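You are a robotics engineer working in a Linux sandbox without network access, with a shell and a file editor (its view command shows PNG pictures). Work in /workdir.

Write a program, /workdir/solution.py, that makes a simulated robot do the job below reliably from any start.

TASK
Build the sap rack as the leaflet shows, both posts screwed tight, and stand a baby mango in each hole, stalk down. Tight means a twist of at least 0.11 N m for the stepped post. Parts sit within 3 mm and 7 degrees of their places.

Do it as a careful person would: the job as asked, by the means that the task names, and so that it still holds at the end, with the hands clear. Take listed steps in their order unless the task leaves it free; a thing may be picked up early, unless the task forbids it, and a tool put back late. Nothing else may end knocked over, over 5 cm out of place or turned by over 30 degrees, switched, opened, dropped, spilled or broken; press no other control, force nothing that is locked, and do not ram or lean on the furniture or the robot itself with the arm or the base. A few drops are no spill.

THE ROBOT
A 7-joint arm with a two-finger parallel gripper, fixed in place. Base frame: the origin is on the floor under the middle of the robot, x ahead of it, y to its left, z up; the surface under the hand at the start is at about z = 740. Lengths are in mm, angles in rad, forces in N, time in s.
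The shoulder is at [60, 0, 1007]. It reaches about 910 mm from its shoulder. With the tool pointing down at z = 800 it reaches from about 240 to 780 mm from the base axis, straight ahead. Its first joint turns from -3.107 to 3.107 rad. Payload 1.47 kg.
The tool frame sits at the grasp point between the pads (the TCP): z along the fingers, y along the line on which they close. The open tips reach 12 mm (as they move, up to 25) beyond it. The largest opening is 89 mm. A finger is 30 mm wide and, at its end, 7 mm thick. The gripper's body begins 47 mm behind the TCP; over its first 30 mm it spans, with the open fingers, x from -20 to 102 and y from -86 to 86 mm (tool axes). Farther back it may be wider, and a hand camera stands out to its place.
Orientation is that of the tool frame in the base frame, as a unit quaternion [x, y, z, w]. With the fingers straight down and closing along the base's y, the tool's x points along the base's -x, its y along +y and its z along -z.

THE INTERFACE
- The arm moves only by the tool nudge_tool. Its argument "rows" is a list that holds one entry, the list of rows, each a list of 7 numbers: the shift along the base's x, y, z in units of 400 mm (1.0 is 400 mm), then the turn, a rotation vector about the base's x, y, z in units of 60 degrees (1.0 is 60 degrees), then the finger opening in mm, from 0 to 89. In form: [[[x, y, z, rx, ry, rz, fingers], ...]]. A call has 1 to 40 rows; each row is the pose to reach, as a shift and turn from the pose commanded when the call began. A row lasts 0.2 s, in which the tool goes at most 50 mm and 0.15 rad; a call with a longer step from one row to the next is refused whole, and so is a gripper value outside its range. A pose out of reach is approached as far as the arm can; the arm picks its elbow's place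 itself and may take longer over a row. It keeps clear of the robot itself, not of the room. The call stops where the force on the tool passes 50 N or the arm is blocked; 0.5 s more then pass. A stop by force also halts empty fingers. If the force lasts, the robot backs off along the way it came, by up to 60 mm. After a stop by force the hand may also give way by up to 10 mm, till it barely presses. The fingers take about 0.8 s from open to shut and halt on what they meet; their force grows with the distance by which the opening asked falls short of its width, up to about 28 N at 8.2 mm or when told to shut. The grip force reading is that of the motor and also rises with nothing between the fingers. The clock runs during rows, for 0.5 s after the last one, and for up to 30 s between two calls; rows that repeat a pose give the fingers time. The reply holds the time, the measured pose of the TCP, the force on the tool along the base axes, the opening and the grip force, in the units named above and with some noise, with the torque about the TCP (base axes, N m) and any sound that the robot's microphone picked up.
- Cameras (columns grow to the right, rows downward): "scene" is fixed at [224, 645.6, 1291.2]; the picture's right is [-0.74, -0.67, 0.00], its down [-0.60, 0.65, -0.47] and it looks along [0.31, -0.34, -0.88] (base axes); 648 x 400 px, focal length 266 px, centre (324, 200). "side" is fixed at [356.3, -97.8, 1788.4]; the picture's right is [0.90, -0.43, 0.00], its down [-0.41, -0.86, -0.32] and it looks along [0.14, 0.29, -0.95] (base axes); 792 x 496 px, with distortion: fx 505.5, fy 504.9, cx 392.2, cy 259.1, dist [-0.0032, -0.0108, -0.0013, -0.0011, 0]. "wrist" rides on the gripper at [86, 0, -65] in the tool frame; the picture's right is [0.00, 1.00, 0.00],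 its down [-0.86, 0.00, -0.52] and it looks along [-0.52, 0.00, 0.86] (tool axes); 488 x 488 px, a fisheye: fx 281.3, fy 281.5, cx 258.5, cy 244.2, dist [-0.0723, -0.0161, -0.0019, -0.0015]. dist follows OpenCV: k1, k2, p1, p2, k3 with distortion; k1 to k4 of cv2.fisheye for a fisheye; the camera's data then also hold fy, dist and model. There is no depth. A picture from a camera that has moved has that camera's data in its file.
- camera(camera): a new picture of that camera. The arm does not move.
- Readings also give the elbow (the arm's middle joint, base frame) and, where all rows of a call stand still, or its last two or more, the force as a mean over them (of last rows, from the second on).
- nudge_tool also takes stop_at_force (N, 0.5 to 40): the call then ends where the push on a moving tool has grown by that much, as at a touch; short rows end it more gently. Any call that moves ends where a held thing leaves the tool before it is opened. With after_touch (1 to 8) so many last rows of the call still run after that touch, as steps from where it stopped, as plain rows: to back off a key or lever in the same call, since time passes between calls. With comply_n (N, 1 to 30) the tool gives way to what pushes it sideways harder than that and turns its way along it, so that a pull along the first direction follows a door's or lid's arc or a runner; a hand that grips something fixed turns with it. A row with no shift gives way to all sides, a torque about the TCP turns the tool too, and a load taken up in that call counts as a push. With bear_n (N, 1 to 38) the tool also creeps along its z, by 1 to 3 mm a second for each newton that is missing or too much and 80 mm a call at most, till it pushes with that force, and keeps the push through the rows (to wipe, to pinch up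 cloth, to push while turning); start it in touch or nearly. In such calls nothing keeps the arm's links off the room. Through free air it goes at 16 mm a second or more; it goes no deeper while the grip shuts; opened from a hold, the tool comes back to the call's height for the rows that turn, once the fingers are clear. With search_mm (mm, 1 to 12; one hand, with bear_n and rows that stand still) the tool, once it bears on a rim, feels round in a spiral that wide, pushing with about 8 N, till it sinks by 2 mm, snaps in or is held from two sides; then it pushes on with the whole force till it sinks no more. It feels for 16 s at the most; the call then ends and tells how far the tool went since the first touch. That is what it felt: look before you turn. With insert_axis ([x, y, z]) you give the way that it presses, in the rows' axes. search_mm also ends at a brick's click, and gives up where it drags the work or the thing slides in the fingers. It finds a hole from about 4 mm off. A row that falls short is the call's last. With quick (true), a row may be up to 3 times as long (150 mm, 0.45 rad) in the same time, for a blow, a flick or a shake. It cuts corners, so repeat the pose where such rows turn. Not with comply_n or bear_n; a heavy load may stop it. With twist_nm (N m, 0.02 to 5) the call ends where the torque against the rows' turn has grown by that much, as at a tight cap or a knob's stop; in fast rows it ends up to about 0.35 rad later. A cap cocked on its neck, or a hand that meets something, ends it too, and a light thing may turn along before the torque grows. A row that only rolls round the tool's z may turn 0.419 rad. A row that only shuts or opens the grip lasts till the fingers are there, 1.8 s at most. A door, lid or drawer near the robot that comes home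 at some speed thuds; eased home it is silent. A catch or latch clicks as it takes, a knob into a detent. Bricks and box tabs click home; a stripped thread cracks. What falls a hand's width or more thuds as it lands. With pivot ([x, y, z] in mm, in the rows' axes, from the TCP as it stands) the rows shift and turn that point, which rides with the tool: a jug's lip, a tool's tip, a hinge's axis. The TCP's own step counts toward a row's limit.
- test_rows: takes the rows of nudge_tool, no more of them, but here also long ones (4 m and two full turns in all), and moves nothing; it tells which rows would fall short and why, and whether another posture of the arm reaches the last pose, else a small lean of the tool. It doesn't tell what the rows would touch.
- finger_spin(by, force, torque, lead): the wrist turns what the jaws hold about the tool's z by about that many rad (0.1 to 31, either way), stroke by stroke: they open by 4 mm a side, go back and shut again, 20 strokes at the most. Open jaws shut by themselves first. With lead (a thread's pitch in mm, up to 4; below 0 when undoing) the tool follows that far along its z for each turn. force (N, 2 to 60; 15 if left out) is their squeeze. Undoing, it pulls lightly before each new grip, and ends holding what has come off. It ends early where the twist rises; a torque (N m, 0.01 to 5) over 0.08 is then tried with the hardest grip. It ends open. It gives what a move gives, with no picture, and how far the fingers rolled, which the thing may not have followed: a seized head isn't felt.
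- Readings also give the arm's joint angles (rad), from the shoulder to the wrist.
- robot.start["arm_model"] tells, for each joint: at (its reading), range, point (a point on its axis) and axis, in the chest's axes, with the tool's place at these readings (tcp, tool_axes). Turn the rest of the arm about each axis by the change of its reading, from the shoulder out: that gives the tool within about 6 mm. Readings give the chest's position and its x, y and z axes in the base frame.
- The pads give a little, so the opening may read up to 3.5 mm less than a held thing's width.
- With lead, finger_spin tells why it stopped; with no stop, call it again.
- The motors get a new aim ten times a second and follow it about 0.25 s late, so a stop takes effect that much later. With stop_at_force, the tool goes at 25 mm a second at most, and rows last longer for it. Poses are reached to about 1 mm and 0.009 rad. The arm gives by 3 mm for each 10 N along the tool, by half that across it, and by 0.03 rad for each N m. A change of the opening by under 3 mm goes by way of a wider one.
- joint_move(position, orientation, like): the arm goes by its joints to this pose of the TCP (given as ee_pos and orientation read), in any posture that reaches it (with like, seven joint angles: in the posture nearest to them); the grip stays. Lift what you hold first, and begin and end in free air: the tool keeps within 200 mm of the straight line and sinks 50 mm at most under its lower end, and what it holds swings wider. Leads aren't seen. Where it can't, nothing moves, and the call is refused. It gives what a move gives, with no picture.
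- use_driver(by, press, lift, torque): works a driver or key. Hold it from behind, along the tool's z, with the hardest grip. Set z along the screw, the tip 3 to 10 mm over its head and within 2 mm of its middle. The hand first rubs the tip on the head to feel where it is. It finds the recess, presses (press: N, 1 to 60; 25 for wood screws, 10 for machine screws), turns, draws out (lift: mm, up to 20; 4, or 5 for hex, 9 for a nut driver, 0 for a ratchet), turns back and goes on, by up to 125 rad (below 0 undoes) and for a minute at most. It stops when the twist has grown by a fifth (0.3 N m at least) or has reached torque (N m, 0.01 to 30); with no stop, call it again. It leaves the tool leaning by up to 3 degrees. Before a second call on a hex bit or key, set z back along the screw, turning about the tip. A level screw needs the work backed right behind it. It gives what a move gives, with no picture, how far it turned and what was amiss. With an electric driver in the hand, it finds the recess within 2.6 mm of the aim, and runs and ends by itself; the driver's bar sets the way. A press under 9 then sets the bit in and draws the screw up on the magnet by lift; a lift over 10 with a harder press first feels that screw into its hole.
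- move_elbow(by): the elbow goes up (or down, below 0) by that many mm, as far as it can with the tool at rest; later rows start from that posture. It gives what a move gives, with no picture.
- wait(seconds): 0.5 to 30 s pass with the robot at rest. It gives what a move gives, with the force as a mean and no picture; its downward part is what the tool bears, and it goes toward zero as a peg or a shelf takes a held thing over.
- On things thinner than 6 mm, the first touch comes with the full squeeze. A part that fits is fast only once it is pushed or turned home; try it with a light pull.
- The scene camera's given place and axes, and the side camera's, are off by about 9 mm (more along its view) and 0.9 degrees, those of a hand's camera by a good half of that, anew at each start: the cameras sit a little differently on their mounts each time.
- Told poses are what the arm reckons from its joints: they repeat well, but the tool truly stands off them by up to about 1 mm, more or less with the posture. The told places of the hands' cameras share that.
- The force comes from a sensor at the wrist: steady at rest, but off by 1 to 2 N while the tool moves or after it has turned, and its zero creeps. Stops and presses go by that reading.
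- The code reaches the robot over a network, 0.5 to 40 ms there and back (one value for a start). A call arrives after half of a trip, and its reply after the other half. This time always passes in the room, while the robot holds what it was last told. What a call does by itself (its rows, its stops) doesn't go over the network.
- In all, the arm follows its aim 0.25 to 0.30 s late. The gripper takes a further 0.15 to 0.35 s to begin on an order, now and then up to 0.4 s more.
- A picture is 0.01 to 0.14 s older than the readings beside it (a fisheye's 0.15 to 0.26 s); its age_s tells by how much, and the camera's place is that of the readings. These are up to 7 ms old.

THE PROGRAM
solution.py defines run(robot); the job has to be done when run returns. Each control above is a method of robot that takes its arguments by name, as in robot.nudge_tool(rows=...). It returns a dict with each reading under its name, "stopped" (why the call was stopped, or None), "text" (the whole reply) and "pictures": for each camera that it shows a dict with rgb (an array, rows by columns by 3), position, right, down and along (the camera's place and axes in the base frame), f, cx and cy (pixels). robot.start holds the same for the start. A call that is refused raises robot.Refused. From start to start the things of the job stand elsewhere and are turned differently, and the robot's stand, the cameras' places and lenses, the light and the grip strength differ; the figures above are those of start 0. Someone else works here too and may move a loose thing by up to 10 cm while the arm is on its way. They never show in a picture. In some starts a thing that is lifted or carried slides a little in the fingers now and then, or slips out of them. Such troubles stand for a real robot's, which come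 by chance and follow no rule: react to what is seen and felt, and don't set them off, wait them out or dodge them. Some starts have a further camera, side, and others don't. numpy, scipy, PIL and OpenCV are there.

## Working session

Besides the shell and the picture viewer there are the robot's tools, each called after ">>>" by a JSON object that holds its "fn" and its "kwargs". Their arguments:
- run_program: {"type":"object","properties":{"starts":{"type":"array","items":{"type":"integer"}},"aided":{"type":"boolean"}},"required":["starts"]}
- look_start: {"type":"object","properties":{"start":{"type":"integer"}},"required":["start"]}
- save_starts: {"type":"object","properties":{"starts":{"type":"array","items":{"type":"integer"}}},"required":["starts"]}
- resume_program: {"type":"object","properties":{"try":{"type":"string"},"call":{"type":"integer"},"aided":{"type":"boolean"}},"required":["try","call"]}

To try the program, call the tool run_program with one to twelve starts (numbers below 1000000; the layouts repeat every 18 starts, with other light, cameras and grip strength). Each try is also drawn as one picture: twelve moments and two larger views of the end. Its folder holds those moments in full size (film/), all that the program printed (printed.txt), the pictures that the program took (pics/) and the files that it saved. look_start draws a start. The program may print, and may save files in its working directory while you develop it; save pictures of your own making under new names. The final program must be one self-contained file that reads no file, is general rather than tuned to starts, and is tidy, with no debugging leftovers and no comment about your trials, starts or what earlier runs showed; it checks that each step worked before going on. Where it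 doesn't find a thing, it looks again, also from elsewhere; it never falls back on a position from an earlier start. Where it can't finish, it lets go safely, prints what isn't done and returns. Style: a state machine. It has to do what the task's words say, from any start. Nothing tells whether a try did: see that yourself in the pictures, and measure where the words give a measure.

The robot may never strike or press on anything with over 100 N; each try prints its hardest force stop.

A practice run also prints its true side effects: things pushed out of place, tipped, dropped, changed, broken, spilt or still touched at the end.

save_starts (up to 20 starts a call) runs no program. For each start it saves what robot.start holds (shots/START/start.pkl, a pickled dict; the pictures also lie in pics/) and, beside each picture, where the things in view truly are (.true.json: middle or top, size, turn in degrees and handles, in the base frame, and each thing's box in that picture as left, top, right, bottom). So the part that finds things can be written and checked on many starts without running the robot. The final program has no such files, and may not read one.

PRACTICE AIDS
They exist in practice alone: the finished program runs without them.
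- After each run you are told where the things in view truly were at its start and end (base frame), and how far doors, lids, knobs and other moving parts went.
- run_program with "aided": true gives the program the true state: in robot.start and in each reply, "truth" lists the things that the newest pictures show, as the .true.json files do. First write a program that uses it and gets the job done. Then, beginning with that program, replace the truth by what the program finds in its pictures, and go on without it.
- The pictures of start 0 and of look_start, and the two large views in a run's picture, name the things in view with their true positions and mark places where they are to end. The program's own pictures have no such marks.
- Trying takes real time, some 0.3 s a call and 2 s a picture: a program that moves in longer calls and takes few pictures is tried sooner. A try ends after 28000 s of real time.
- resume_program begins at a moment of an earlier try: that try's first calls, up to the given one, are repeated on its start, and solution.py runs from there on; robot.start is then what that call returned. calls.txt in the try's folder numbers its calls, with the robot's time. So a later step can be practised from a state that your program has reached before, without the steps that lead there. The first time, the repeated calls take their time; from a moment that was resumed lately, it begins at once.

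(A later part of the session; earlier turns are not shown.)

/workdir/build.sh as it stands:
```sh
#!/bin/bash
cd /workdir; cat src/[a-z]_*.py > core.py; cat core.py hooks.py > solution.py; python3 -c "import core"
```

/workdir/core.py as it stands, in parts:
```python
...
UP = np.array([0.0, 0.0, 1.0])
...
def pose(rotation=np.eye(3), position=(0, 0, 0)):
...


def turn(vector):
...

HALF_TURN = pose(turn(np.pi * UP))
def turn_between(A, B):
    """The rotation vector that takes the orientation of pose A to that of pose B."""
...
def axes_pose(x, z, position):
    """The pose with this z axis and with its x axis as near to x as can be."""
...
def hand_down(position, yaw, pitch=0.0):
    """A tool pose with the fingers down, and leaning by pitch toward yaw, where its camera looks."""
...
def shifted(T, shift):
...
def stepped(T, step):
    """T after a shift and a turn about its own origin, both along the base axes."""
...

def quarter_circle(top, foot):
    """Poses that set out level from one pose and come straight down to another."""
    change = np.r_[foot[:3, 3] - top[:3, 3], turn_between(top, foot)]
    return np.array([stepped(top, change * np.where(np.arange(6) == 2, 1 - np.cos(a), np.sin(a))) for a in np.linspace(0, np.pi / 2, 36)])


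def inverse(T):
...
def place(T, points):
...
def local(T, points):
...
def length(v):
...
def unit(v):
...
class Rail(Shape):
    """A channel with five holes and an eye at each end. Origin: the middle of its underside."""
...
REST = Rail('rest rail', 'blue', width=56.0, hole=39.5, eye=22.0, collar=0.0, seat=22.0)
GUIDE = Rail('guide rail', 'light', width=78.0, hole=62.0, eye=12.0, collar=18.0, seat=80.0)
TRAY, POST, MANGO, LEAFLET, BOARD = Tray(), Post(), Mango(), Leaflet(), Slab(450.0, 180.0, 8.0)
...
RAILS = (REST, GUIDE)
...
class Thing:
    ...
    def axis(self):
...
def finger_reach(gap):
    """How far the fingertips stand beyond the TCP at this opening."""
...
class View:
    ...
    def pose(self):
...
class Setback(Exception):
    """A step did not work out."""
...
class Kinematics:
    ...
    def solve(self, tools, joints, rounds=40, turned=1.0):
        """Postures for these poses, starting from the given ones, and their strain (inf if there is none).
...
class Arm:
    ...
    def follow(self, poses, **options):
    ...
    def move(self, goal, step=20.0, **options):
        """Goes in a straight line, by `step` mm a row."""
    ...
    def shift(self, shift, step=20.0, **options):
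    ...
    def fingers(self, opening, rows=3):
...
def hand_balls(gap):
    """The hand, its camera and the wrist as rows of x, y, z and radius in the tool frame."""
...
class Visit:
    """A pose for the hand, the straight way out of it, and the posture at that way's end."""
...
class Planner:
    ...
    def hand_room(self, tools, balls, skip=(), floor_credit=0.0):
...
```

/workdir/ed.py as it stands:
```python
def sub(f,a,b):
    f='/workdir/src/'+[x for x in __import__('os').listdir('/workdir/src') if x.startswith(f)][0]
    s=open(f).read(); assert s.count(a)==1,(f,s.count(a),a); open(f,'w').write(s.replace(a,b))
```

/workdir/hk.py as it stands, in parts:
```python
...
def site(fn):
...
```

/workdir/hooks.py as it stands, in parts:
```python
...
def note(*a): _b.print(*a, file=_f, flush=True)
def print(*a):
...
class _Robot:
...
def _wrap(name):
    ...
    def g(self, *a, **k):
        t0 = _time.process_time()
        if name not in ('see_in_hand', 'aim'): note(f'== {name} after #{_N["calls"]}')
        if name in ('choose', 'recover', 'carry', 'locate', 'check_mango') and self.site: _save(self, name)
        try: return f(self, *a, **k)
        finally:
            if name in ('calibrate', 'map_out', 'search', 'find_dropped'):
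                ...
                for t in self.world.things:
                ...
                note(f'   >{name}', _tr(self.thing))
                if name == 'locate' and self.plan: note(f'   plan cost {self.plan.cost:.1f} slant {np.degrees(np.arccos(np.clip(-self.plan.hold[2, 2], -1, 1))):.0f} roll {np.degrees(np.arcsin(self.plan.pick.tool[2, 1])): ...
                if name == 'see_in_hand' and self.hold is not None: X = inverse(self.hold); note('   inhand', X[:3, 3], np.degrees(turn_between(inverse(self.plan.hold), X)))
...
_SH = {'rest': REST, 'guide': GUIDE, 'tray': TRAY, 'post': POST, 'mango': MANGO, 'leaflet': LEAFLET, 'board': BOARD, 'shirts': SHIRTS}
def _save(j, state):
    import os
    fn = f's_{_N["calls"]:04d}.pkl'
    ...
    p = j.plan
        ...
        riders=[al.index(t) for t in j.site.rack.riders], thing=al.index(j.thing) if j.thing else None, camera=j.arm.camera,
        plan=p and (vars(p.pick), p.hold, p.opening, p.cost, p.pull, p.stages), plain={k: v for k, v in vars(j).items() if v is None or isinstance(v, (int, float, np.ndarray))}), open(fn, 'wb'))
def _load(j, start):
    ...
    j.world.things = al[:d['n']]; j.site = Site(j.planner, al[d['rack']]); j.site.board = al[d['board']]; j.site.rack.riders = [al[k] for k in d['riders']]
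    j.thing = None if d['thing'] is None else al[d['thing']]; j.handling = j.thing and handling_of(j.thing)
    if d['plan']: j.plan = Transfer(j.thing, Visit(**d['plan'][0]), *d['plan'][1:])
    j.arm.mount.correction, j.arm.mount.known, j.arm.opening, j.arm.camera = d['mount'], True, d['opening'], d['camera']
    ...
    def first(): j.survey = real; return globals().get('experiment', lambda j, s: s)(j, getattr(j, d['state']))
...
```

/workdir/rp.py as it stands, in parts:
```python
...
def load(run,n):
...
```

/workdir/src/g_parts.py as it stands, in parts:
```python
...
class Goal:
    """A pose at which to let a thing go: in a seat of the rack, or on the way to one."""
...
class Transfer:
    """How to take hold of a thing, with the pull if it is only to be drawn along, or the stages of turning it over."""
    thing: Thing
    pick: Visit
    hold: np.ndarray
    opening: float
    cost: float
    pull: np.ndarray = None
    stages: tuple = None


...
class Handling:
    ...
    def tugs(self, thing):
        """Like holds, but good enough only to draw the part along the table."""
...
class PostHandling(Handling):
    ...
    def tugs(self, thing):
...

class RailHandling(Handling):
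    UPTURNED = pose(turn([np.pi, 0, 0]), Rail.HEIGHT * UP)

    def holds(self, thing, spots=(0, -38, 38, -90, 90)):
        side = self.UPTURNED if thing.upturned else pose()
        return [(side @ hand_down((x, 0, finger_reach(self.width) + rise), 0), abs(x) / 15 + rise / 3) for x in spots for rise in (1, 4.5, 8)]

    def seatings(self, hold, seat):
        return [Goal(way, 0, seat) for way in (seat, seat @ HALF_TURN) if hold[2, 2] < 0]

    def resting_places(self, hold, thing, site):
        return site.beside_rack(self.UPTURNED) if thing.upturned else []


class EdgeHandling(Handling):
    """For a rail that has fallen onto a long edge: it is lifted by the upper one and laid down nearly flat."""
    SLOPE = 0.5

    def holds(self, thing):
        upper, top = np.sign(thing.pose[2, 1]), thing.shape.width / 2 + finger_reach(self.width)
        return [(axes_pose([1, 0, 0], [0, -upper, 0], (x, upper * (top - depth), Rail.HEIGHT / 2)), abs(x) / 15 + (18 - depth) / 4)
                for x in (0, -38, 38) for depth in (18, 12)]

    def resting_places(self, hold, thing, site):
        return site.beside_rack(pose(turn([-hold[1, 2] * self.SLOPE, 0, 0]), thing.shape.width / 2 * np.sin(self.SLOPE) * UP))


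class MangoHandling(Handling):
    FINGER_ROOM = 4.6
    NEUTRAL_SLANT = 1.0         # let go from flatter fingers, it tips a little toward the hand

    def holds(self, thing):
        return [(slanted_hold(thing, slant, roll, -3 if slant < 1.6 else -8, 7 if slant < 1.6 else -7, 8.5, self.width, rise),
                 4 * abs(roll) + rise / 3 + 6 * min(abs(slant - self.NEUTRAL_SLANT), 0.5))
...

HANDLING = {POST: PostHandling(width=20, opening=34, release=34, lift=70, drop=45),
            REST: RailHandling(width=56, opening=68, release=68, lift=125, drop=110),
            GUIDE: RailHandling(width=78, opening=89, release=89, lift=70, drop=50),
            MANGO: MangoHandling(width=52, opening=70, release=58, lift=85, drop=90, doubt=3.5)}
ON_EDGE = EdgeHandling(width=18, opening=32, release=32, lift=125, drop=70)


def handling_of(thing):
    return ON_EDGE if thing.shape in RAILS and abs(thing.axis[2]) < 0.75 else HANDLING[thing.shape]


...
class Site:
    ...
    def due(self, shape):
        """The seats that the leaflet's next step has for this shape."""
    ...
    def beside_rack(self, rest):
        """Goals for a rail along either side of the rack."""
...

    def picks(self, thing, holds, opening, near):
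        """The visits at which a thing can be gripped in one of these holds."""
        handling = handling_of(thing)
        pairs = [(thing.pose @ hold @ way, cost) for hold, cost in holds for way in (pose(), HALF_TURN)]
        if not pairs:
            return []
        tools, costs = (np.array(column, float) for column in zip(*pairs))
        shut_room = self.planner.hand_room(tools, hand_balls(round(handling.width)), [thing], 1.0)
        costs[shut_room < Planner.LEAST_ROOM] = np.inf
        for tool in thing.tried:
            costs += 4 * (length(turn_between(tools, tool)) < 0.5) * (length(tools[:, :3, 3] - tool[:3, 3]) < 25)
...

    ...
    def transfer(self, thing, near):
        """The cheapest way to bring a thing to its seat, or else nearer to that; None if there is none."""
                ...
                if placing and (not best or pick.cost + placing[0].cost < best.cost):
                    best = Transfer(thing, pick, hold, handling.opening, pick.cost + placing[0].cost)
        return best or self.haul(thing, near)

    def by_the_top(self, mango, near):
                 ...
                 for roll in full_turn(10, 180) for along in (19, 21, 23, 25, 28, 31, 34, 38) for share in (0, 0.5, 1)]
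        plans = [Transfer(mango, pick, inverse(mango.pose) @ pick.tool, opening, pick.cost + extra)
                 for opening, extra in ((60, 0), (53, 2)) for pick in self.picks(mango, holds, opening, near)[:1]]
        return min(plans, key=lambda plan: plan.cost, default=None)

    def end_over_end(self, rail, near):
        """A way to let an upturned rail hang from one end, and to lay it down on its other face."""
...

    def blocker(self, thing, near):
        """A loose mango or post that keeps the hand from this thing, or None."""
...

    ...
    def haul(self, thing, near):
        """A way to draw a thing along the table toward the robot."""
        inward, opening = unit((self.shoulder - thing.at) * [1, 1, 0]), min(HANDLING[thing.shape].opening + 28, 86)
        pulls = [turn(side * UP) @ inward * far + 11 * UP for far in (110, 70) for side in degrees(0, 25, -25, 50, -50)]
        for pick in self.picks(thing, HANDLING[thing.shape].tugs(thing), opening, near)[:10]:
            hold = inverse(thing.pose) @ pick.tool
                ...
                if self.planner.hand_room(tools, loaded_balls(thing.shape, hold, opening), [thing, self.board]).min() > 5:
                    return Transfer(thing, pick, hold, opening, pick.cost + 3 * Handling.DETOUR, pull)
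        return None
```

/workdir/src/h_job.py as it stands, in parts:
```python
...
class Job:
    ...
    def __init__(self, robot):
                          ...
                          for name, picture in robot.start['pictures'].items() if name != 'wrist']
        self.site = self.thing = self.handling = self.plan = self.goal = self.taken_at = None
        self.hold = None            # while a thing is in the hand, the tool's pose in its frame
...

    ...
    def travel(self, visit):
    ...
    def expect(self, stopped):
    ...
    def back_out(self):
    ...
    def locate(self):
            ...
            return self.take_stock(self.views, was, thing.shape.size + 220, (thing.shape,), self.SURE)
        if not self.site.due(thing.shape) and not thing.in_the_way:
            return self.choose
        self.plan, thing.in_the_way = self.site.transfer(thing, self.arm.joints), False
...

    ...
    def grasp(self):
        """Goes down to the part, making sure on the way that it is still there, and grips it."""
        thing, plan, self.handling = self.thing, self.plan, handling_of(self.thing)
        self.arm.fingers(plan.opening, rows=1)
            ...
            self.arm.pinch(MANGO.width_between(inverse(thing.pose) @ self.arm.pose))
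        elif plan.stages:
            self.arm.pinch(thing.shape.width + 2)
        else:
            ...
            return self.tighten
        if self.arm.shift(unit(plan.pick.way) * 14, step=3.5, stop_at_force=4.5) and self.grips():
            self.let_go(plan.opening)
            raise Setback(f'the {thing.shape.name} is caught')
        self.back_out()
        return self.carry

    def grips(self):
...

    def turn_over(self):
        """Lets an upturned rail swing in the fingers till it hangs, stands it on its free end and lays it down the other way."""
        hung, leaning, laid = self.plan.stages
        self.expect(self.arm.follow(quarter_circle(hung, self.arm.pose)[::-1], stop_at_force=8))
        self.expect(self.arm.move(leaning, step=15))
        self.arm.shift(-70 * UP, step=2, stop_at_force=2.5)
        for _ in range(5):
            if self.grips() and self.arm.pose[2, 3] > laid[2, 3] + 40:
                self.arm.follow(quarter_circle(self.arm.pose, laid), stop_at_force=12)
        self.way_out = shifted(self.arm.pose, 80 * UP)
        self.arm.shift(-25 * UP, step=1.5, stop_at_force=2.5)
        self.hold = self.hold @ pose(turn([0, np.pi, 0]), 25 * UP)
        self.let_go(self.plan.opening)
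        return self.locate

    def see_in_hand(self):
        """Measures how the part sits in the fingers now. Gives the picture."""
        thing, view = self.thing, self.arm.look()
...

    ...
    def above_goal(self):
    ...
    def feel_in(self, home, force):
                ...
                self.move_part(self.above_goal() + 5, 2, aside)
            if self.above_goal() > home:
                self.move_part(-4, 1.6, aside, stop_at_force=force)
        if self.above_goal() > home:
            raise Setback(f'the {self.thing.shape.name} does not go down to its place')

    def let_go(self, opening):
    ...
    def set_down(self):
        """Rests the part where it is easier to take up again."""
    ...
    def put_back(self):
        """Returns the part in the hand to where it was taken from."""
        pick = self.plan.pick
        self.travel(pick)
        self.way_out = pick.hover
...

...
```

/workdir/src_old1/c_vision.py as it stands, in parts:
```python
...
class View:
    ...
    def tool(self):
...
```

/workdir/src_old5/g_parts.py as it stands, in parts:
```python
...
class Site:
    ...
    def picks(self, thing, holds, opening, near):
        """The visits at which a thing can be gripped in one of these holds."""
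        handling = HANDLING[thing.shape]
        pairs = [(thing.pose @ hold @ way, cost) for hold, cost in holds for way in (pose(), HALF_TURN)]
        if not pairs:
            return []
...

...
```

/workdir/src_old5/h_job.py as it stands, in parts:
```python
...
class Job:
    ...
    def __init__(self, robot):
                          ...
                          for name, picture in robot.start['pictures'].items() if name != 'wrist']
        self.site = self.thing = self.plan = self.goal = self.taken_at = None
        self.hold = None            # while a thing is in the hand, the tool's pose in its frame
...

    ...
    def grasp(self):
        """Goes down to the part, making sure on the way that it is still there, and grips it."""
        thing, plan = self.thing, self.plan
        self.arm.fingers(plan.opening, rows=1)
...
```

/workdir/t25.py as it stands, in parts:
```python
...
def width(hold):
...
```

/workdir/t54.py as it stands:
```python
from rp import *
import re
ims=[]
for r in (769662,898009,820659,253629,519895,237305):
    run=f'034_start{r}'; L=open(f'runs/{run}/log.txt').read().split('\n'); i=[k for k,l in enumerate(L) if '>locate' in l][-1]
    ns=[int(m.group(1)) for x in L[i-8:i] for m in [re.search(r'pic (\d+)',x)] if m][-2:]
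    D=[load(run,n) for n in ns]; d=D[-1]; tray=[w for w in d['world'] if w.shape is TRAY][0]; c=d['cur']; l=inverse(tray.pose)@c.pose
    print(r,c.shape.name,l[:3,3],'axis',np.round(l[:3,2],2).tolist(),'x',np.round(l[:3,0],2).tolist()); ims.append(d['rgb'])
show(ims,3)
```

```bash
cd /workdir && ls runs | sed 's/_start.*//' | uniq -c | tr '\n' ' '; echo; for f in runs/02[3-8]*/log.txt runs/034*/log.txt; do echo -n "$(basename $(dirname $f)) "; grep -A1 '>see_in_hand.* rail' $f | grep inhand | sed 's/.*inhand//; s/  */ /g' | awk '{printf "%s |", $0}' | cut -c1-190; echo; done | head -70
```

```text
      1 002       1 003       1 004       1 005       1 006       1 007       1 008       1 009       6 010       1 011       1 012       1 013       1 014       1 015       1 016       2 017       1 018       2 019       4 020       1 021       1 022       1 023       8 024      12 025      12 026      12 027      10 028       1 029       1 030       1 031       1 032       1 033       8 034 
024_start23  [ 0.3 -0.1 17.3] [-0.9 0.1 0. ] | [ 0.1 -0.1 16.7] [-0.2 0.3 0.1] | [ 0.6 0. 16.8] [-0. -0. 0.] | [ 0.4 -0.3 16.9] [-0. -0. 0.1] |

024_start26 
024_start31  [-0.2 0.6 16.8] [-0.6 0. -0.1] | [-0.3 0.2 16.4] [ 0.1 0.1 -0. ] | [ 0. 0.3 17. ] [-0. -0. 0.] | [ 0.1 0.2 16.7] [-0.1 -0.1 -0. ] |

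024_start34 
024_start40  [-37.7 -0.5 23.8] [ 0.5 -0.2 -0.1] | [-39.6 -0.1 35.9] [ 0.3 5.5 -0.1] | [-39.3 -0. 36.1] [ 0.1 5.5 -0.1] | [ 0.3 0. 16.6] [ 0. -0.4 -0.1] | [ 0. -0.2 16.7] [ 0. -0.5 -0. ] |

024_start42  [-0.1 -0.1 17. ] [ 0.7 -0.4 0.1] | [-0.3 -0.1 16.9] [ 0.4 -0.2 0.1] | [-0.7 0.2 17.7] [-0.5 -0.3 0. ] | [-0.1 0.3 17.6] [-0.4 -0.1 0. ] |

024_start46  [-0.4 0.4 17.7] [ 0.9 -0.2 -0.1] | [-0.8 -0.1 18.4] [ 1.1 -0.3 -0.1] | [-0.1 0.3 17.4] [-0.1 -0.1 -0.3] | [-0.2 0.2 17.5] [-0.2 -0. -0.2] |

024_start50 
025_start1001  [-0.6 -0. 21.7] [-1.2 -0.5 -0.1] | [-1. -0.2 21.4] [-1.1 -0.4 -0.1] | [-0. 0.2 17. ] [-0.7 -0.2 -0. ] | [ 0.1 -0.1 17.1] [-0.6 -0.2 -0. ] |

025_start108  [-0.3 0. 17.2] [-0.5 -0.2 0.3] | [-0.2 0.2 17.2] [-0.4 -0.4 0.4] | [-0.6 -0.2 16.8] [ 0. -0. 0.3] | [-0.7 -0.1 16.6] [-0. -0. 0.2] |

025_start1128  [-1. -0.2 21.8] [-0.4 -0.4 0. ] | [-0.8 -0.2 21.7] [-0.6 -0.3 -0. ] | [ 0.5 -0.3 17.4] [ 0.1 -0.1 0.2] | [ 0.1 -0.1 19.5] [ 0.2 -0.2 0. ] |

025_start1256  [37.8 0.9 25.2] [-0.1 0.1 0.3] | [37.5 0.7 25.2] [-0.4 0.1 0.3] | [ 0.1 0.8 16.8] [-0.4 -0.4 -0. ] | [-0.2 0.5 16.7] [-0.4 -0.3 0.1] |

025_start1383  [-0.8 0.7 17. ] [ 0.5 -0.2 0.1] | [-0.8 0.5 17.2] [ 0.7 -0.2 0.1] | [-0.2 0.5 17.3] [-0.1 -0. -0.3] | [-0.3 0.6 17.3] [-0.1 -0.1 -0.3] |

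025_start1510  [-0.4 0.2 16.4] [-0.4 0.2 -0. ] | [-0.8 0.4 16.7] [-0.2 0.1 -0.1] | [-0.5 0.3 17. ] [-0.3 -0.1 0.2] | [-0.4 0.1 16.9] [-0.3 -0.1 0.2] |

025_start235  [ 0.3 0.8 17.4] [-0.3 0.2 0. ] | [ 0.1 1. 17.4] [-0. 0.1 0. ] | [-0.3 0.7 17.1] [0.1 0.2 0.1] | [-0.1 0.9 17.2] [0.1 0.2 0. ] |

025_start362  [-0.2 0.5 17.2] [ 0.1 -0.1 -0. ] | [ 0.1 0.5 17.5] [ 0.1 -0.2 0. ] | [ 0.6 0.2 17.6] [0.1 0.3 0.2] | [ 0.5 0.4 17.3] [0.1 0.3 0.2] |

025_start489  [ 0.3 -0.2 16.7] [ 0.8 -0.2 0. ] | [ 0.2 -0.4 16.6] [ 0.7 -0.1 -0. ] | [ 0.5 -0.1 17.4] [-0.2 -0.2 -0. ] | [ 0.7 -0.2 17.5] [-0.2 -0.2 -0.1] |

025_start619  [-0.7 -0. 17.9] [ 0.2 -0.4 0. ] | [-1. -0.1 20.7] [-0.3 -0.1 0.1] | [-0.9 0.1 20.6] [-0.1 -0.1 0.1] | [ 0.5 -0.1 17.2] [-0.2 -0.1 0.1] | [ 0.6 -0.1 21.9] [-0.1 -0.1 0.1] | [ 0.4 0.2 22.1] [

025_start746  [36.9 -0.2 20.2] [ 0.2 -0.1 0.1] | [36.6 -0.1 19.9] [-0.7 -0.2 0.1] | [-0. -0.3 16.5] [-0. -0.2 -0.1] | [-0.1 -0.1 16.4] [ 0. -0.2 -0.2] |

025_start873  [-37.5 -0.3 25. ] [ 0. -0.4 -0. ] | [-37.9 0.5 25.2] [ 0.2 -0.5 0. ] | [-0.2 0.1 17.5] [-0.2 -0.2 -0. ] | [ 0.2 0.1 17.3] [-0.3 -0.1 0.1] |

026_start140898  [ 1.1 0.3 17.3] [-0.2 -0.2 0.4] | [ 0.8 0.4 17.4] [-0.8 -0.1 0.4] | [-0.5 0.2 17.4] [ 0.2 -0.3 0.1] | [-0.3 0.2 17.7] [ 0.3 -0.2 0.2] |

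026_start160293  [-0.1 -0.2 17.1] [ 0.3 -0.3 0.1] | [-1. -0.1 16.9] [ 0.1 -0.4 0.1] | [-0.2 -0.4 17.2] [-0.1 -0.2 0.3] | [ 0.2 -0.3 16.8] [-0.2 -0.2 0.3] |

026_start302698  [-0.1 0.5 16.7] [-1.7 -0.2 -0. ] | [ 0.1 0.5 17.1] [-2. -0.3 0.1] | [ 0. 0.3 17.3] [-0. -0.3 -0.3] | [ 0.1 0.4 17.2] [-0.2 -0.3 -0.3] |

026_start532042  [ 0.2 -0.1 18. ] [ 0.2 -0.1 0.2] | [ 0.4 0.3 17.9] [ 0.4 -0.2 0.2] | [ 0.3 0.5 16.4] [ 0.2 -0. 0.1] | [ 0.2 0.4 16.2] [0.4 0. 0.2] |

026_start558884  [-0.1 0.1 17.1] [-0.7 -0.4 0.1] | [ 0. 0.4 17.2] [ 0.1 -0.4 0. ] | [ 0.3 0.2 17. ] [ 0.1 0.2 -0.1] | [ 0.7 0.2 17.2] [ 0.2 0.2 -0.1] |

026_start586237  [-0.3 -0.1 17.1] [ 0.3 -0.2 0.1] | [-0.3 -0.2 17.3] [ 0.2 -0.4 0. ] | [-0.2 -0. 16.9] [ 0.3 -0.1 0.2] | [-0.2 -0. 17.2] [ 0.3 -0.1 0.2] |

026_start673258  [-38.1 -0.4 24.4] [-0.3 -0.2 0.4] | [-37.1 -0. 29.8] [0.2 3.6 0.1] | [-37.5 -0.2 29.4] [0.6 3.6 0.1] | [-0.5 0.3 18. ] [-0.3 -0.3 0. ] | [-0.2 0.5 17.9] [-0.3 -0.2 -0. ] |

026_start76238  [38. -0.1 26.1] [-0.1 -0.3 0.1] | [38.1 0. 25.8] [-0.2 -0.5 0. ] | [-1.1 0.2 17. ] [ 0.5 -0.8 0.2] | [-0.7 -0. 16.8] [ 0.4 -0.7 0.2] |

026_start770436  [-0.4 0. 21.6] [-0.5 -0.4 0. ] | [-0.2 0.6 22. ] [ 0.4 -0.2 0.2] | [ 0.8 0.3 17.5] [-0.1 0.2 0.4] | [ 0.6 0.5 17.2] [-0. 0.2 0.4] |

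026_start899474  [37.6 0.1 25.5] [ 0.9 -0.4 0. ] | [37.6 -0.1 25.9] [ 0.4 -0.5 0. ] | [ 0.4 0.1 17.5] [-0.1 -0.1 0.2] | [ 0.4 0.2 17.5] [-0.1 -0.2 0.2] |

026_start902778  [ 0.3 0.3 17.2] [ 0.3 -0.3 -0.2] | [ 0.2 0.5 17.1] [ 0.3 -0.3 -0.1] | [-0.3 -0.1 17.3] [-0.1 -0.3 0. ] | [-0.5 0.3 16.8] [-0. -0.3 0.1] |

026_start948191  [-0.7 -0.2 21.2] [-0.9 -0.1 0. ] | [-0.4 -0. 21.2] [-1.2 -0.1 0.2] | [-0.5 -0.1 17.8] [-0.2 0. 0.1] | [-0.1 -0.6 17.7] [-0.3 0.1 0.2] |

027_start185615  [-0.5 -0.5 16.8] [-0.4 -0.4 0. ] | [-1.1 0.2 17. ] [-0.5 -0.4 -0.1] | [-0.7 -0.3 17.8] [ 0.3 0. -0.1] | [-0.9 -0. 17.5] [ 0.3 0. -0.1] |

027_start191269  [-0.2 0.5 17.7] [-0.4 -0.1 0.1] | [-1.1 0.6 17.6] [-0.2 -0.1 0. ] | [ 0.3 0.5 17.7] [-0.1 -0.1 0.2] | [ 0.4 0.6 17.6] [-0.1 -0.1 0.2] |

027_start320757  [-0.2 0.2 16.9] [ 0. -0. -0.1] | [-0.7 -0.1 17.2] [ 0.1 -0.1 0. ] | [ 0.3 -0. 17.2] [ 0.2 -0.1 -0.3] | [ 0.1 -0. 17.1] [ 0. -0.1 -0.3] |

027_start363860  [-0.5 -0.1 22.3] [ 0.4 0.2 -0. ] | [-0.7 0.1 22.4] [ 0.2 0.1 -0.1] | [-0.3 0. 17.9] [-0.1 -0.3 0.1] | [-0. 0. 17.4] [-0.1 -0.2 0. ] |

027_start548178  [ 0.3 -0.4 21.7] [ 0.5 -0.2 0.1] | [ 0.3 -0.6 21.7] [ 0.7 -0.2 0.1] | [-0.8 -0.5 17.6] [ 0.3 -0.4 -0. ] | [-0.6 -0.6 17.6] [ 0.2 -0.4 -0. ] |
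```

```bash
cd /workdir && cat > t56.py <<'E'
import re,glob,numpy as np
for f in sorted(glob.glob('runs/02[0-8]*/log.txt')+glob.glob('runs/03*/log.txt')+glob.glob('runs/01[5-9]*/log.txt')):
    L=open(f).read().split('\n'); prev=None; name=None
    for i,l in enumerate(L):
        if l.startswith('== grasp'): prev=None
        if '>see_in_hand' in l: name=l.split()[1:3]
        if l.startswith('   inhand'):
            v=np.array([float(x) for x in re.findall(r'-?\d+\.\d*',l)])
            if prev is not None and len(v)==6 and np.linalg.norm(v[:3]-prev[:3])>2.5: print(f[5:-8],i,name[0][-6:],name[1][:5],(v-prev).round(1))
            prev=v
E
python3 t56.py | head -70
```

```text
017_start1 386 mango [617. [ 2.4 -0.1 -0.9 -0.6 -2.   0.9]
017_start2 210 t rail [ 0.2 -0.2  6.6 -0.2 -0.3  0. ]
017_start2 308 mango [597. [-4.6  0.9  2.7 -0.3 -3.2 -0.5]
017_start2 416 mango [650. [ 3.6 -0.2  1.9 -1.4 -1.6  1.2]
019_start2 73 d post [-2.2  0.   4.8 -1.5  1.1  0. ]
019_start2 77 d post [ 1.5  0.  -2.5 -0.2 -0.2  0.1]
020_start10 473 mango [550. [-0.7 -0.8  7.   0.6  7.9  1.8]
020_start3 261 mango [ [ 2.7  0.7 -2.5  0.1  2.1  0.1]
020_start6 436 mango [564. [ 2.5 -2.1 -1.4  1.   0.6 -0.5]
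024_start26 189 d post [-4.1 -0.5  0.4  0.7 -4.7  0.1]
024_start31 189 d post [-9.9  0.6  6.1 -0.3 -3.  -0.6]
024_start31 193 d post [-10.    1.3   6.4   1.2  -3.1   2.4]
024_start31 197 d post [-10.3   0.    5.8  -0.1  -2.7  -0.2]
024_start31 207 d post [-9.8  0.2  6.1 -0.3 -2.6 -0.7]
024_start31 246 d post [ 3.2 -0.2  0.2  0.5  4.1  0. ]
024_start31 250 d post [-2.9  0.4  3.6 -0.8 -5.1  0. ]
024_start31 586 mango [549. [-4.  -0.5  1.3  0.4 -1.4 -0.2]
024_start40 163 d post [-2.5  0.1 -3.6 -0.1 -1.3 -0.1]
024_start40 258 t rail [-1.9  0.4 12.1 -0.2  5.7  0. ]
024_start40 519 mango [461. [ 4.5  1.7  1.5 -0.1  2.2 -0.3]
024_start46 438 mango [550. [  2.5  -1.   -7.3  -0.5 -11.    0.9]
025_start1128 267 mango [418. [-3.3 -1.2 -0.2 -0.1  2.2 -0.5]
025_start1128 411 mango [527. [-6.2 -1.9  0.6  1.2 -1.3  0.2]
025_start1128 540 mango [150. [-3.2 -0.3  2.4  1.   0.   2.7]
025_start1128 597 mango [528. [-8.3  0.   2.6 -2.1  3.  -2.5]
025_start1128 665 mango [527. [ 4.2  0.  -0.1 -0.1 -2.   0.1]
025_start1128 680 mango [527. [-5.4 -1.2 -9.3 -0.8 18.2  0.6]
025_start1128 684 mango [527. [  2.9  -0.7  -8.8  -1.4 -20.1   2.1]
025_start235 388 mango [568. [-1.3  0.6  6.   0.4 31.3 -0.2]
025_start235 521 mango [568. [-0.5  0.6  6.2  0.5 36.2 -0.9]
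025_start235 578 mango [565. [ -8.2  -1.   -3.6  -0.6 -16.2   1.2]
025_start235 585 mango [565. [ 0.7 -1.6 -3.1  0.4  1.2 -0.6]
025_start489 385 mango [ [ 4.9  0.4  2.   0.8  4.9 -0.8]
025_start619 180 t rail [-0.3 -0.1  2.8 -0.5  0.3  0.1]
025_start619 229 e rail [0.1 0.  4.7 0.1 0.  0. ]
025_start619 406 mango [616. [-3.4 -1.  -0.3 -1.2  4.7 -1.3]
025_start619 683 mango [456. [-4.4 -0.1  5.2 -1.  -4.8  0. ]
025_start746 774 mango [ [ 1.1 -0.1 -3.5 -0.7  0.3  0.8]
025_start873 442 mango [332. [-3.5  0.1  1.  -1.7  0.3 -1. ]
026_start302698 469 mango [553. [ 0.8 -0.6  8.2 -0.1 11.6  1.7]
026_start673258 268 t rail [ 1.   0.4  5.4  0.5  3.8 -0.3]
026_start673258 551 mango [463. [ 2.9  2.7 -2.4 -0.4  2.6 -0.3]
026_start770436 506 mango [454. [ 5.9  0.8  2.7  0.4  0.4 -0.2]
026_start899474 169 d post [ 2.1 -0.4 -1.4 -0.2 -0.6  0.3]
026_start948191 423 mango [462. [ 3.   0.1 -2.4  0.2  1.6 -0.6]
027_start185615 428 mango [510. [ 5.8  0.   1.8  0.  -0.8 -0.1]
027_start185615 481 mango [ [4.5 0.5 3.4 0.2 1.9 0.7]
027_start185615 555 mango [ [ 4.2  0.2 -0.2 -1.  -0.9 -0.6]
027_start548178 359 mango [457. [-2.9  0.3  2.2 -1.7 -2.2 -1.2]
027_start548178 411 mango [509. [ 4.5 -0.4  0.   0.3 -0.4 -1. ]
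027_start548178 496 mango [563. [ 5.4  0.   2.   0.  -0.8 -0.3]
027_start548178 603 mango [619. [ 0.8 -0.1  3.1 -1.6 -5.7  0.2]
027_start653131 364 mango [508. [ 3.3  1.4  0.4 -0.2  1.  -0.9]
027_start653131 418 mango [456. [ 6.6  0.1  5.   0.   2.5 -0.1]
027_start774441 461 mango [331. [ 7.7  0.5  3.9  1.   7.8 -0.1]
027_start785713 392 mango [384. [ 2.9  1.  -1.9  0.1  0.6 -0.3]
027_start941533 368 mango [458. [ 0.7 -0.4  4.   0.5 11.3  0.2]
027_start941533 633 mango [617. [ 5.1  1.   3.9 -0.2  3.2 -1.1]
028_start152885 412 mango [458. [ 2.5  2.5  2.  -0.2  1.  -1. ]
028_start152885 600 mango [ [ 6.5 -0.3  1.8  0.6  2.1 -0.5]
028_start152885 677 mango [ [-7.7 -0.2  0.1  0.1 -2.   0. ]
028_start398163 376 mango [ [  1.    0.3   3.   -0.9 -10.6  -1. ]
028_start398163 614 mango [457. [ 2.3  0.9  3.3  0.   6.9 -0.2]
028_start551823 261 d post [ 4.4  1.  -8.3 -1.5 -0.2  0. ]
028_start551823 519 mango [460. [-3.9 -0.4  1.7 -0.6  1.2 -0.3]
028_start551823 785 mango [ [ 3.  -0.1 -2.2  0.2  1.5  0. ]
028_start584343 375 mango [224. [-5.2  0.9  0.7 -1.2  4.9 -1.5]
028_start584343 697 mango [516. [-0.7 -0.3  4.1 -0.5 -6.7  0.5]
028_start852078 213 t rail [-0.1 -0.4  6.7  0.   0.6  0.1]
028_start852078 454 mango [472. [ 6.3  1.1  2.2  0.1  1.2 -0.7]
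```

```bash
cd /workdir && cp -r src src_old6 && python3 t54.py && python3 t55.py 034_start820659
```

```text
769662 rest rail [  4.6 -43.4  14.1] axis [-0.0, 0.32, 0.95] x [-1.0, 0.0, -0.0]
898009 rest rail [  2.7 -22.9  30.1] axis [0.0, -0.88, 0.47] x [-1.0, -0.0, -0.0]
820659 rest rail [  1.7 -74.3  23.3] axis [0.0, -0.06, -1.0] x [-1.0, -0.01, 0.0]
253629 guide rail [-1.8 68.1 14. ] axis [0.0, 0.15, 0.99] x [-1.0, -0.0, 0.0]
519895 guide rail [ 5.1 53.7 23.4] axis [0.0, 0.61, 0.79] x [-1.0, 0.0, 0.0]
237305 rest rail [-365.3 -154.4   26.1] axis [-0.05, 1.0, 0.0] x [-1.0, -0.05, -0.0]
0 []
[('slab', array([-211., -400.,    0.])), ('slab', array([ 430., -409.,  523.])), ('slab', array([-173.,  -77., 1414.])), ('drip tray', array([-1., -1.,  8.])), ('guide rail', array([ -1., 130.,  15.])), ('slab', array([0., 0., 0.])), ('slab', array([ -0., 600.,   0.])), ('leaflet', array([-36., 224.,   0.])), ('slab', array([-632.,  238.,    0.])), ('baby mango', array([-339.,  117.,   29.])), ('baby mango', array([344., -93.,  32.])), ('baby mango', array([-388.,   -3.,   29.])), ('baby mango', array([-322., -112.,   30.])), ('baby mango', array([294., 223.,  22.])), ('stepped post', array([-209.,   -2.,   12.])), ('stepped post', array([207.,  -1.,  12.])), ('rest rail', array([  1., -76.,  31.]))]
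```

View /workdir/v/a.png

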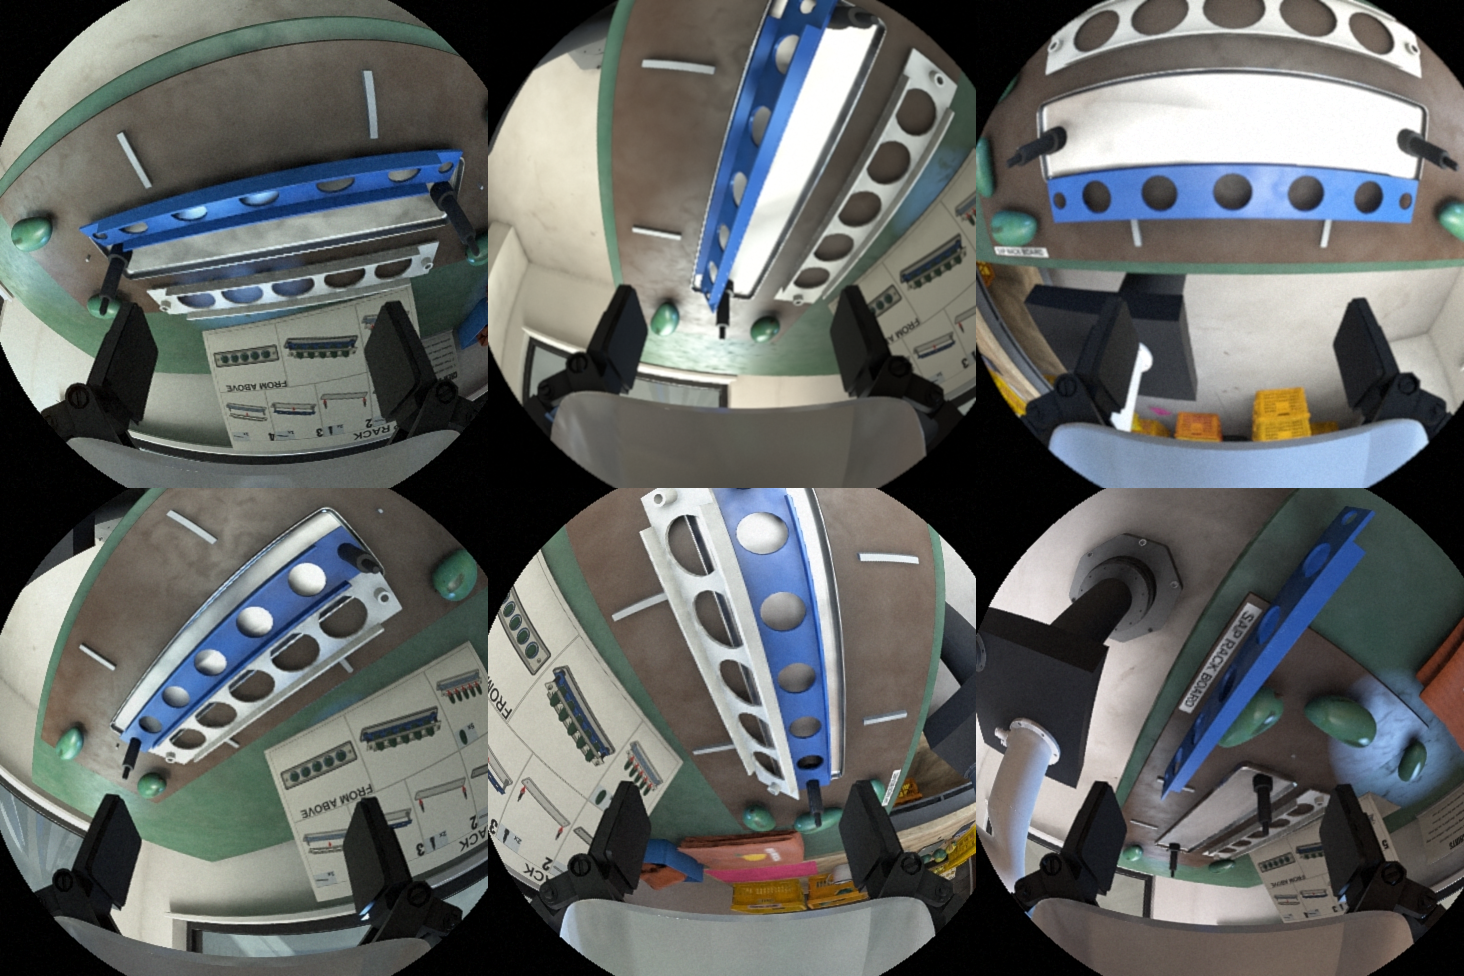

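```bash
cd /workdir && cat > e8.py <<'E'
from ed import sub
sub('a','''def quarter_circle(top, foot):
    """Poses that set out level from one pose and come straight down to another."""
    change = np.r_[foot[:3, 3] - top[:3, 3], turn_between(top, foot)]
    return np.array([stepped(top, change * np.where(np.arange(6) == 2, 1 - np.cos(a), np.sin(a))) for a in np.linspace(0, np.pi / 2, 36)])
''','''def turn_about(point, vector):
    return pose(turn(vector), point - turn(vector) @ point)
''')
sub('g','''    """How to take hold of a thing, with the pull if it is only to be drawn along, or the stages of turning it over."""
    thing: Thing
    pick: Visit
    hold: np.ndarray
    opening: float
    cost: float
    pull: np.ndarray = None
    stages: tuple = None
''','''    """How to take hold of a thing, with the pull if it is only to be drawn along, or the arc and roll that turn it over."""
    handling: 'Handling'
    pick: Visit
    hold: np.ndarray
    opening: float
    cost: float
    pull: np.ndarray = None
    arc: np.ndarray = None
    roll: float = 0.0
''')
sub('g','''class RailHandling(Handling):
    UPTURNED = pose(turn([np.pi, 0, 0]), Rail.HEIGHT * UP)

    def holds(self, thing, spots=(0, -38, 38, -90, 90)):
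        side = self.UPTURNED if thing.upturned else pose()
        return [(side @ hand_down((x, 0, finger_reach(self.width) + rise), 0), abs(x) / 15 + rise / 3) for x in spots for rise in (1, 4.5, 8)]

    def seatings(self, hold, seat):
        return [Goal(way, 0, seat) for way in (seat, seat @ HALF_TURN) if hold[2, 2] < 0]

    def resting_places(self, hold, thing, site):
        return site.beside_rack(self.UPTURNED) if thing.upturned else []


class EdgeHandling(Handling):
    """For a rail that has fallen onto a long edge: it is lifted by the upper one and laid down nearly flat."""
    SLOPE = 0.5

    def holds(self, thing):
        upper, top = np.sign(thing.pose[2, 1]), thing.shape.width / 2 + finger_reach(self.width)
        return [(axes_pose([1, 0, 0], [0, -upper, 0], (x, upper * (top - depth), Rail.HEIGHT / 2)), abs(x) / 15 + (18 - depth) / 4)
                for x in (0, -38, 38) for depth in (18, 12)]
''','''class RailHandling(Handling):
    """For a rail that lies on either face: it is held across its width."""
    UPTURNED = pose(turn([np.pi, 0, 0]), Rail.HEIGHT * UP)

    def holds(self, thing, spots=(0, -38, 38, -90, 90)):
        side = self.UPTURNED if thing.upturned else pose()
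        return [(side @ hand_down((x, 0, finger_reach(self.width) + rise), 0), abs(x) / 15 + rise / 3)
                for x in spots for rise in (1, 4.5, 8) if abs(thing.axis[2]) > 0.75]

    def seatings(self, hold, seat):
        return [Goal(way, 0, seat) for way in (seat, seat @ HALF_TURN) if hold[2, 2] < 0]

    def resting_places(self, hold, thing, site):
        return site.beside_rack(pose() if hold[2, 2] < 0 else self.UPTURNED)


class WallHandling(RailHandling):
    """For a rail that leans on the rack: it is held by one of its walls."""

    def holds(self, thing):
        y, z = (thing.shape.width - Rail.WALL) / 2, Rail.PLATE + Planner.LEAST_ROOM + 0.1 + finger_reach(self.width)
        return [(hand_down((x, side * y, z), 0), abs(x) / 15) for x in (0, -38, 38) for side in (-1, 1) if thing.axis[2] > 0.25]


class EdgeHandling(Handling):
    """For a rail that has fallen onto a long edge: it is lifted by the upper one and laid down nearly flat."""
    SLOPE = 0.5

    def holds(self, thing):
        upper, top = np.sign(thing.pose[2, 1]), thing.shape.width / 2 + finger_reach(self.width)
        return [(axes_pose([1, 0, 0], [0, -upper, 0], (x, upper * (top - depth), Rail.HEIGHT / 2)), abs(x) / 15 + (18 - depth) / 4)
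                for x in (0, -38, 38) for depth in (18, 12) if abs(thing.axis[2]) < 0.8]
''')
sub('g','''HANDLING = {POST: PostHandling(width=20, opening=34, release=34, lift=70, drop=45),
            REST: RailHandling(width=56, opening=68, release=68, lift=125, drop=110),
            GUIDE: RailHandling(width=78, opening=89, release=89, lift=70, drop=50),
            MANGO: MangoHandling(width=52, opening=70, release=58, lift=85, drop=90, doubt=3.5)}
ON_EDGE = EdgeHandling(width=18, opening=32, release=32, lift=125, drop=70)


def handling_of(thing):
    return ON_EDGE if thing.shape in RAILS and abs(thing.axis[2]) < 0.75 else HANDLING[thing.shape]
''','''HANDLING = {POST: PostHandling(width=20, opening=34, release=34, lift=70, drop=45),
            REST: RailHandling(width=56, opening=68, release=68, lift=125, drop=110),
            GUIDE: RailHandling(width=78, opening=89, release=89, lift=70, drop=50),
            MANGO: MangoHandling(width=52, opening=70, release=58, lift=85, drop=90, doubt=3.5)}
FALLEN_RAIL_HANDLINGS = [WallHandling(width=Rail.WALL, opening=20, release=20, lift=125, drop=110),
                         EdgeHandling(width=Rail.HEIGHT, opening=32, release=32, lift=125, drop=70)]
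''')
sub('g','''    def picks(self, thing, holds, opening, near):
        """The visits at which a thing can be gripped in one of these holds."""
        handling = handling_of(thing)
''','''    def picks(self, thing, handling, holds, opening, near):
        """The visits at which a thing can be gripped in one of these holds."""
''')
sub('g','''        shut_room = self.planner.hand_room(tools, hand_balls(round(handling.width)), [thing], 1.0)
        costs[shut_room < Planner.LEAST_ROOM] = np.inf
''','''        shielded = [thing, self.rack] if thing.shape in RAILS else [thing]
        costs[self.planner.hand_room(tools, hand_balls(round(handling.width)), shielded, 1.0) < Planner.LEAST_ROOM] = np.inf
''')
sub('g','''        handling = handling_of(thing)
        best = self.end_over_end(thing, near) if thing.upturned else None
        picks = [] if best else self.picks(thing, handling.holds(thing), handling.opening, near)
        for seated''','''        plan = self.roll_over(thing, near) if thing.upturned else None
        for handling in [HANDLING[thing.shape]] + FALLEN_RAIL_HANDLINGS * (thing.shape in RAILS):
            plan = plan or self.carriage(thing, handling, near)
        return plan or self.haul(thing, near)

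    def carriage(self, thing, handling, near):
        """The cheapest way to carry a thing to its seat or to a resting place."""
        best, picks = None, self.picks(thing, handling, handling.holds(thing), handling.opening, near)
        for seated''')
sub('g','''                    best = Transfer(thing, pick, hold, handling.opening, pick.cost + placing[0].cost)
        return best or self.haul(thing, near)
''','''                    best = Transfer(handling, pick, hold, handling.opening, pick.cost + placing[0].cost)
        return best
''')
sub('g','''        plans = [Transfer(mango, pick, inverse(mango.pose) @ pick.tool, opening, pick.cost + extra)
                 for opening, extra in ((60, 0), (53, 2)) for pick in self.picks(mango, holds, opening, near)[:1]]
''','''        plans = [Transfer(HANDLING[MANGO], pick, inverse(mango.pose) @ pick.tool, opening, pick.cost + extra)
                 for opening, extra in ((60, 0), (53, 2)) for pick in self.picks(mango, HANDLING[MANGO], holds, opening, near)[:1]]
''')
s=open('src/g_parts.py').read(); a=s.index('    def end_over_end'); b=s.index('    def blocker')
sub('g',s[a:b],'''    def roll_over(self, rail, near):
        """A way to raise one end of an upturned rail till the hand points along it, so that the wrist can roll it over."""
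        handling, kinematics = HANDLING[rail.shape], self.planner.kinematics
        for pick in self.picks(rail, handling, handling.holds(rail, (-Rail.WALL_HALF, Rail.WALL_HALF)), handling.opening, near):
            hold = inverse(rail.pose) @ pick.tool
            pivot, foot = (place(rail.pose, (x, 0, Rail.HEIGHT / 2)) for x in (hold[0, 3], -np.sign(hold[0, 3]) * Rail.HALF))
            hinge = unit(np.cross(pivot - foot, UP))
            square = unit(np.cross(pivot - foot, hinge))
            level = axes_pose(pick.tool[:3, 0], square, pivot - length(pick.tool[:3, 3] - pivot) * square)
            arc = np.array([turn_about(foot, a * hinge) @ turn_about(pivot, -2 * a * hinge) @ level for a in np.linspace(0, np.pi / 4, 24)])
            joints, strain = kinematics.solve(arc, np.tile(pick.joints, (len(arc), 1)))
            room = self.planner.hand_room(np.vstack([arc[1:], arc[1:] @ HALF_TURN]), hand_balls(handling.opening), [rail]).min()
            roll = -np.pi * np.sign(joints[-1, 6])
            if np.isfinite(strain).all() and room > Planner.LEAST_ROOM and np.abs(joints[:, 6] + roll).max() < kinematics.high[6] - 0.3:
                return Transfer(handling, pick, hold, handling.opening, pick.cost, arc=arc, roll=roll)
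        return None

''')
sub('g','''        inward, opening = unit((self.shoulder - thing.at) * [1, 1, 0]), min(HANDLING[thing.shape].opening + 28, 86)
''','''        handling = HANDLING[thing.shape]
        inward, opening = unit((self.shoulder - thing.at) * [1, 1, 0]), min(handling.opening + 28, 86)
''')
sub('g','self.picks(thing, HANDLING[thing.shape].tugs(thing), opening, near)','self.picks(thing, handling, handling.tugs(thing), opening, near)')
sub('g','return Transfer(thing, pick, hold, opening,','return Transfer(handling, pick, hold, opening,')

sub('h','self.site = self.thing = self.handling = self.plan','self.site = self.thing = self.plan')
sub('h','thing, plan, self.handling = self.thing, self.plan, handling_of(self.thing)','thing, plan = self.thing, self.plan')
sub('h','''        elif plan.stages:
''','''        elif plan.roll:
''')
sub('h','''        if plan.stages:
''','''        if plan.roll:
''')
sub('h','''        if self.arm.shift(unit(plan.pick.way) * 14, step=3.5, stop_at_force=4.5) and self.grips():
            self.let_go(plan.opening)
            raise Setback(f'the {thing.shape.name} is caught')
        self.back_out()
        return self.carry
''','''        return self.lift

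    def lift(self):
        """Raises the part, gently at first. A rail goes straight up, as it may lean on the posts."""
        way = self.plan.handling.lift * UP if self.thing.shape in RAILS else self.plan.pick.way
        if self.arm.shift(unit(way) * 14, step=3.5, stop_at_force=4.5) and self.grips():
            self.let_go(self.plan.opening)
            raise Setback(f'the {self.thing.shape.name} is caught')
        self.way_out = shifted(self.taken_at, way)
        self.back_out()
        return self.carry
''')
s=open('src/h_job.py').read(); a=s.index('    def turn_over'); b=s.index('    def see_in_hand')
sub('h',s[a:b],'''    def turn_over(self):
        """Raises one end of an upturned rail, which pivots between the pads, rolls it over and lowers it again."""
        arc, loosely = self.plan.arc, self.arm.opening
        top = shifted(arc[-1], 40 * UP)
        self.expect(self.arm.move(arc[1], step=4, stop_at_force=6) or self.arm.follow(arc[2:], stop_at_force=8))
        self.arm.fingers(0)
        for share in (0, 0.5, 1):
            self.expect(self.arm.move(top @ pose(turn(share * self.plan.roll * UP))))
        self.hold = RailHandling.UPTURNED @ self.hold @ HALF_TURN
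        self.arm.move(arc[-1] @ HALF_TURN, step=4, stop_at_force=4)
        self.arm.fingers(loosely)
        self.expect(self.arm.follow(arc[:1:-1] @ HALF_TURN, stop_at_force=8))
        self.arm.move(shifted(arc[0], -5 * UP) @ HALF_TURN, step=2, stop_at_force=3)
        self.let_go(self.plan.opening)
        return self.locate

''')
s=open('src/h_job.py').read().replace('self.handling','self.plan.handling'); open('src/h_job.py','w').write(s)
sub('h','''        if self.above_goal() > home:
            raise Setback(f'the {self.thing.shape.name} does not go down to its place')
''','''        if self.above_goal() > home:
            self.rack_in_doubt = True
            raise Setback(f'the {self.thing.shape.name} does not go down to its place')
''')
sub('h','''        if not self.site.due(thing.shape) and not thing.in_the_way:
''','''        if self.rack_in_doubt or not self.site.due(thing.shape) and not thing.in_the_way:
''')
sub('h','''        """Returns the part in the hand to where it was taken from."""
        pick = self.plan.pick
''','''        """Returns the part in the hand to where it was taken from; a rail goes beside the rack if there is room."""
        pick = self.plan.pick
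        placing = self.thing.shape in RAILS and self.site.placing(self.thing, self.plan.handling, self.hold, self.arm.joints, False)
        if placing:
            visit, self.goal = placing
            self.travel(visit)
            return self.set_down()
''')
s=open('hooks.py').read()
s=s.replace("plan=p and (vars(p.pick), p.hold, p.opening, p.cost, p.pull, p.stages)","handling=p and _HS.index(p.handling), plan=p and (vars(p.pick), p.hold, p.opening, p.cost, p.pull, p.arc, p.roll)")
s=s.replace("def _save(j, state):","_HS = list(HANDLING.values()) + FALLEN_RAIL_HANDLINGS\ndef _save(j, state):")
s=s.replace("; j.handling = j.thing and handling_of(j.thing)","")
s=s.replace("j.plan = Transfer(j.thing, Visit(**d['plan'][0]), *d['plan'][1:])","j.plan = Transfer(_HS[d['handling']] if 'handling' in d else HANDLING[j.thing.shape], Visit(**d['plan'][0]), *d['plan'][1:])")
s=s.replace("note(f'   plan cost {self.plan.cost:.1f}","note(f'   plan {type(self.plan.handling).__name__[:4]} roll {self.plan.roll:.0f} cost {self.plan.cost:.1f}")
open('hooks.py','w').write(s)
E
python3 e8.py && ./build.sh && cat > t55.py <<'E'
from rp import *
import glob, hk
for run in sys.argv[1:]:
    fn=sorted(glob.glob(f'runs/{run}/s_*.pkl'))[-1]
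    S,thing,q=hk.site(fn)
    if thing not in S.world.things: print(run,'held'); continue
    p=S.transfer(thing,q)
    print(run,fn[-8:-4],thing.shape.name,local(S.rack.pose,thing.at),np.round(thing.axis[2],2), p and (type(p.handling).__name__,round(p.cost,1),p.roll,p.hold[:3,3]))
E
python3 t55.py 034_start{769662,898009,820659,253629,519895,237305,232331,982347}; python3 -c "
import pickle; print(pickle.load(open('shots/0/start.pkl','rb'))['arm_model']['range'])"
```

```text
034_start769662 0385 rest rail [  4.6 -43.4  14.1] 0.95 ('RailHandling', np.float64(10.9), 0.0, array([90. , -0. , 28.7]))
034_start898009 0360 rest rail [  2.7 -22.9  30.1] 0.47 ('WallHandling', np.float64(6.4), 0.0, array([  0. , -26.2,  32.6]))
034_start820659 0228 rest rail [  1.7 -74.3  23.3] -1.0 ('RailHandling', np.float64(16.3), np.float64(-3.141592653589793), array([184. ,   0. ,  -7.2]))
034_start253629 0427 guide rail [-1.8 68.1 14. ] 0.99 ('WallHandling', np.float64(3.5), 0.0, array([ -0. , -37.2,  32.6]))
034_start519895 0548 guide rail [ 5.1 53.7 23.4] 0.79 None
034_start237305 0298 rest rail [-365.3 -154.4   26.1] 0.0 None
034_start232331 held
034_start982347 0385 rest rail [  1.9 -42.8  16.9] 0.95 ('RailHandling', np.float64(9.7), 0.0, array([90. , -0. , 25.2]))
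[[-3.05433, 3.05433], [-2.02458, 2.05949], [-3.05433, 3.05433], [-0.05236, 3.15905], [-3.05433, 3.05433], [-1.65806, 3.10669], [-3.05433, 3.05433]]
```

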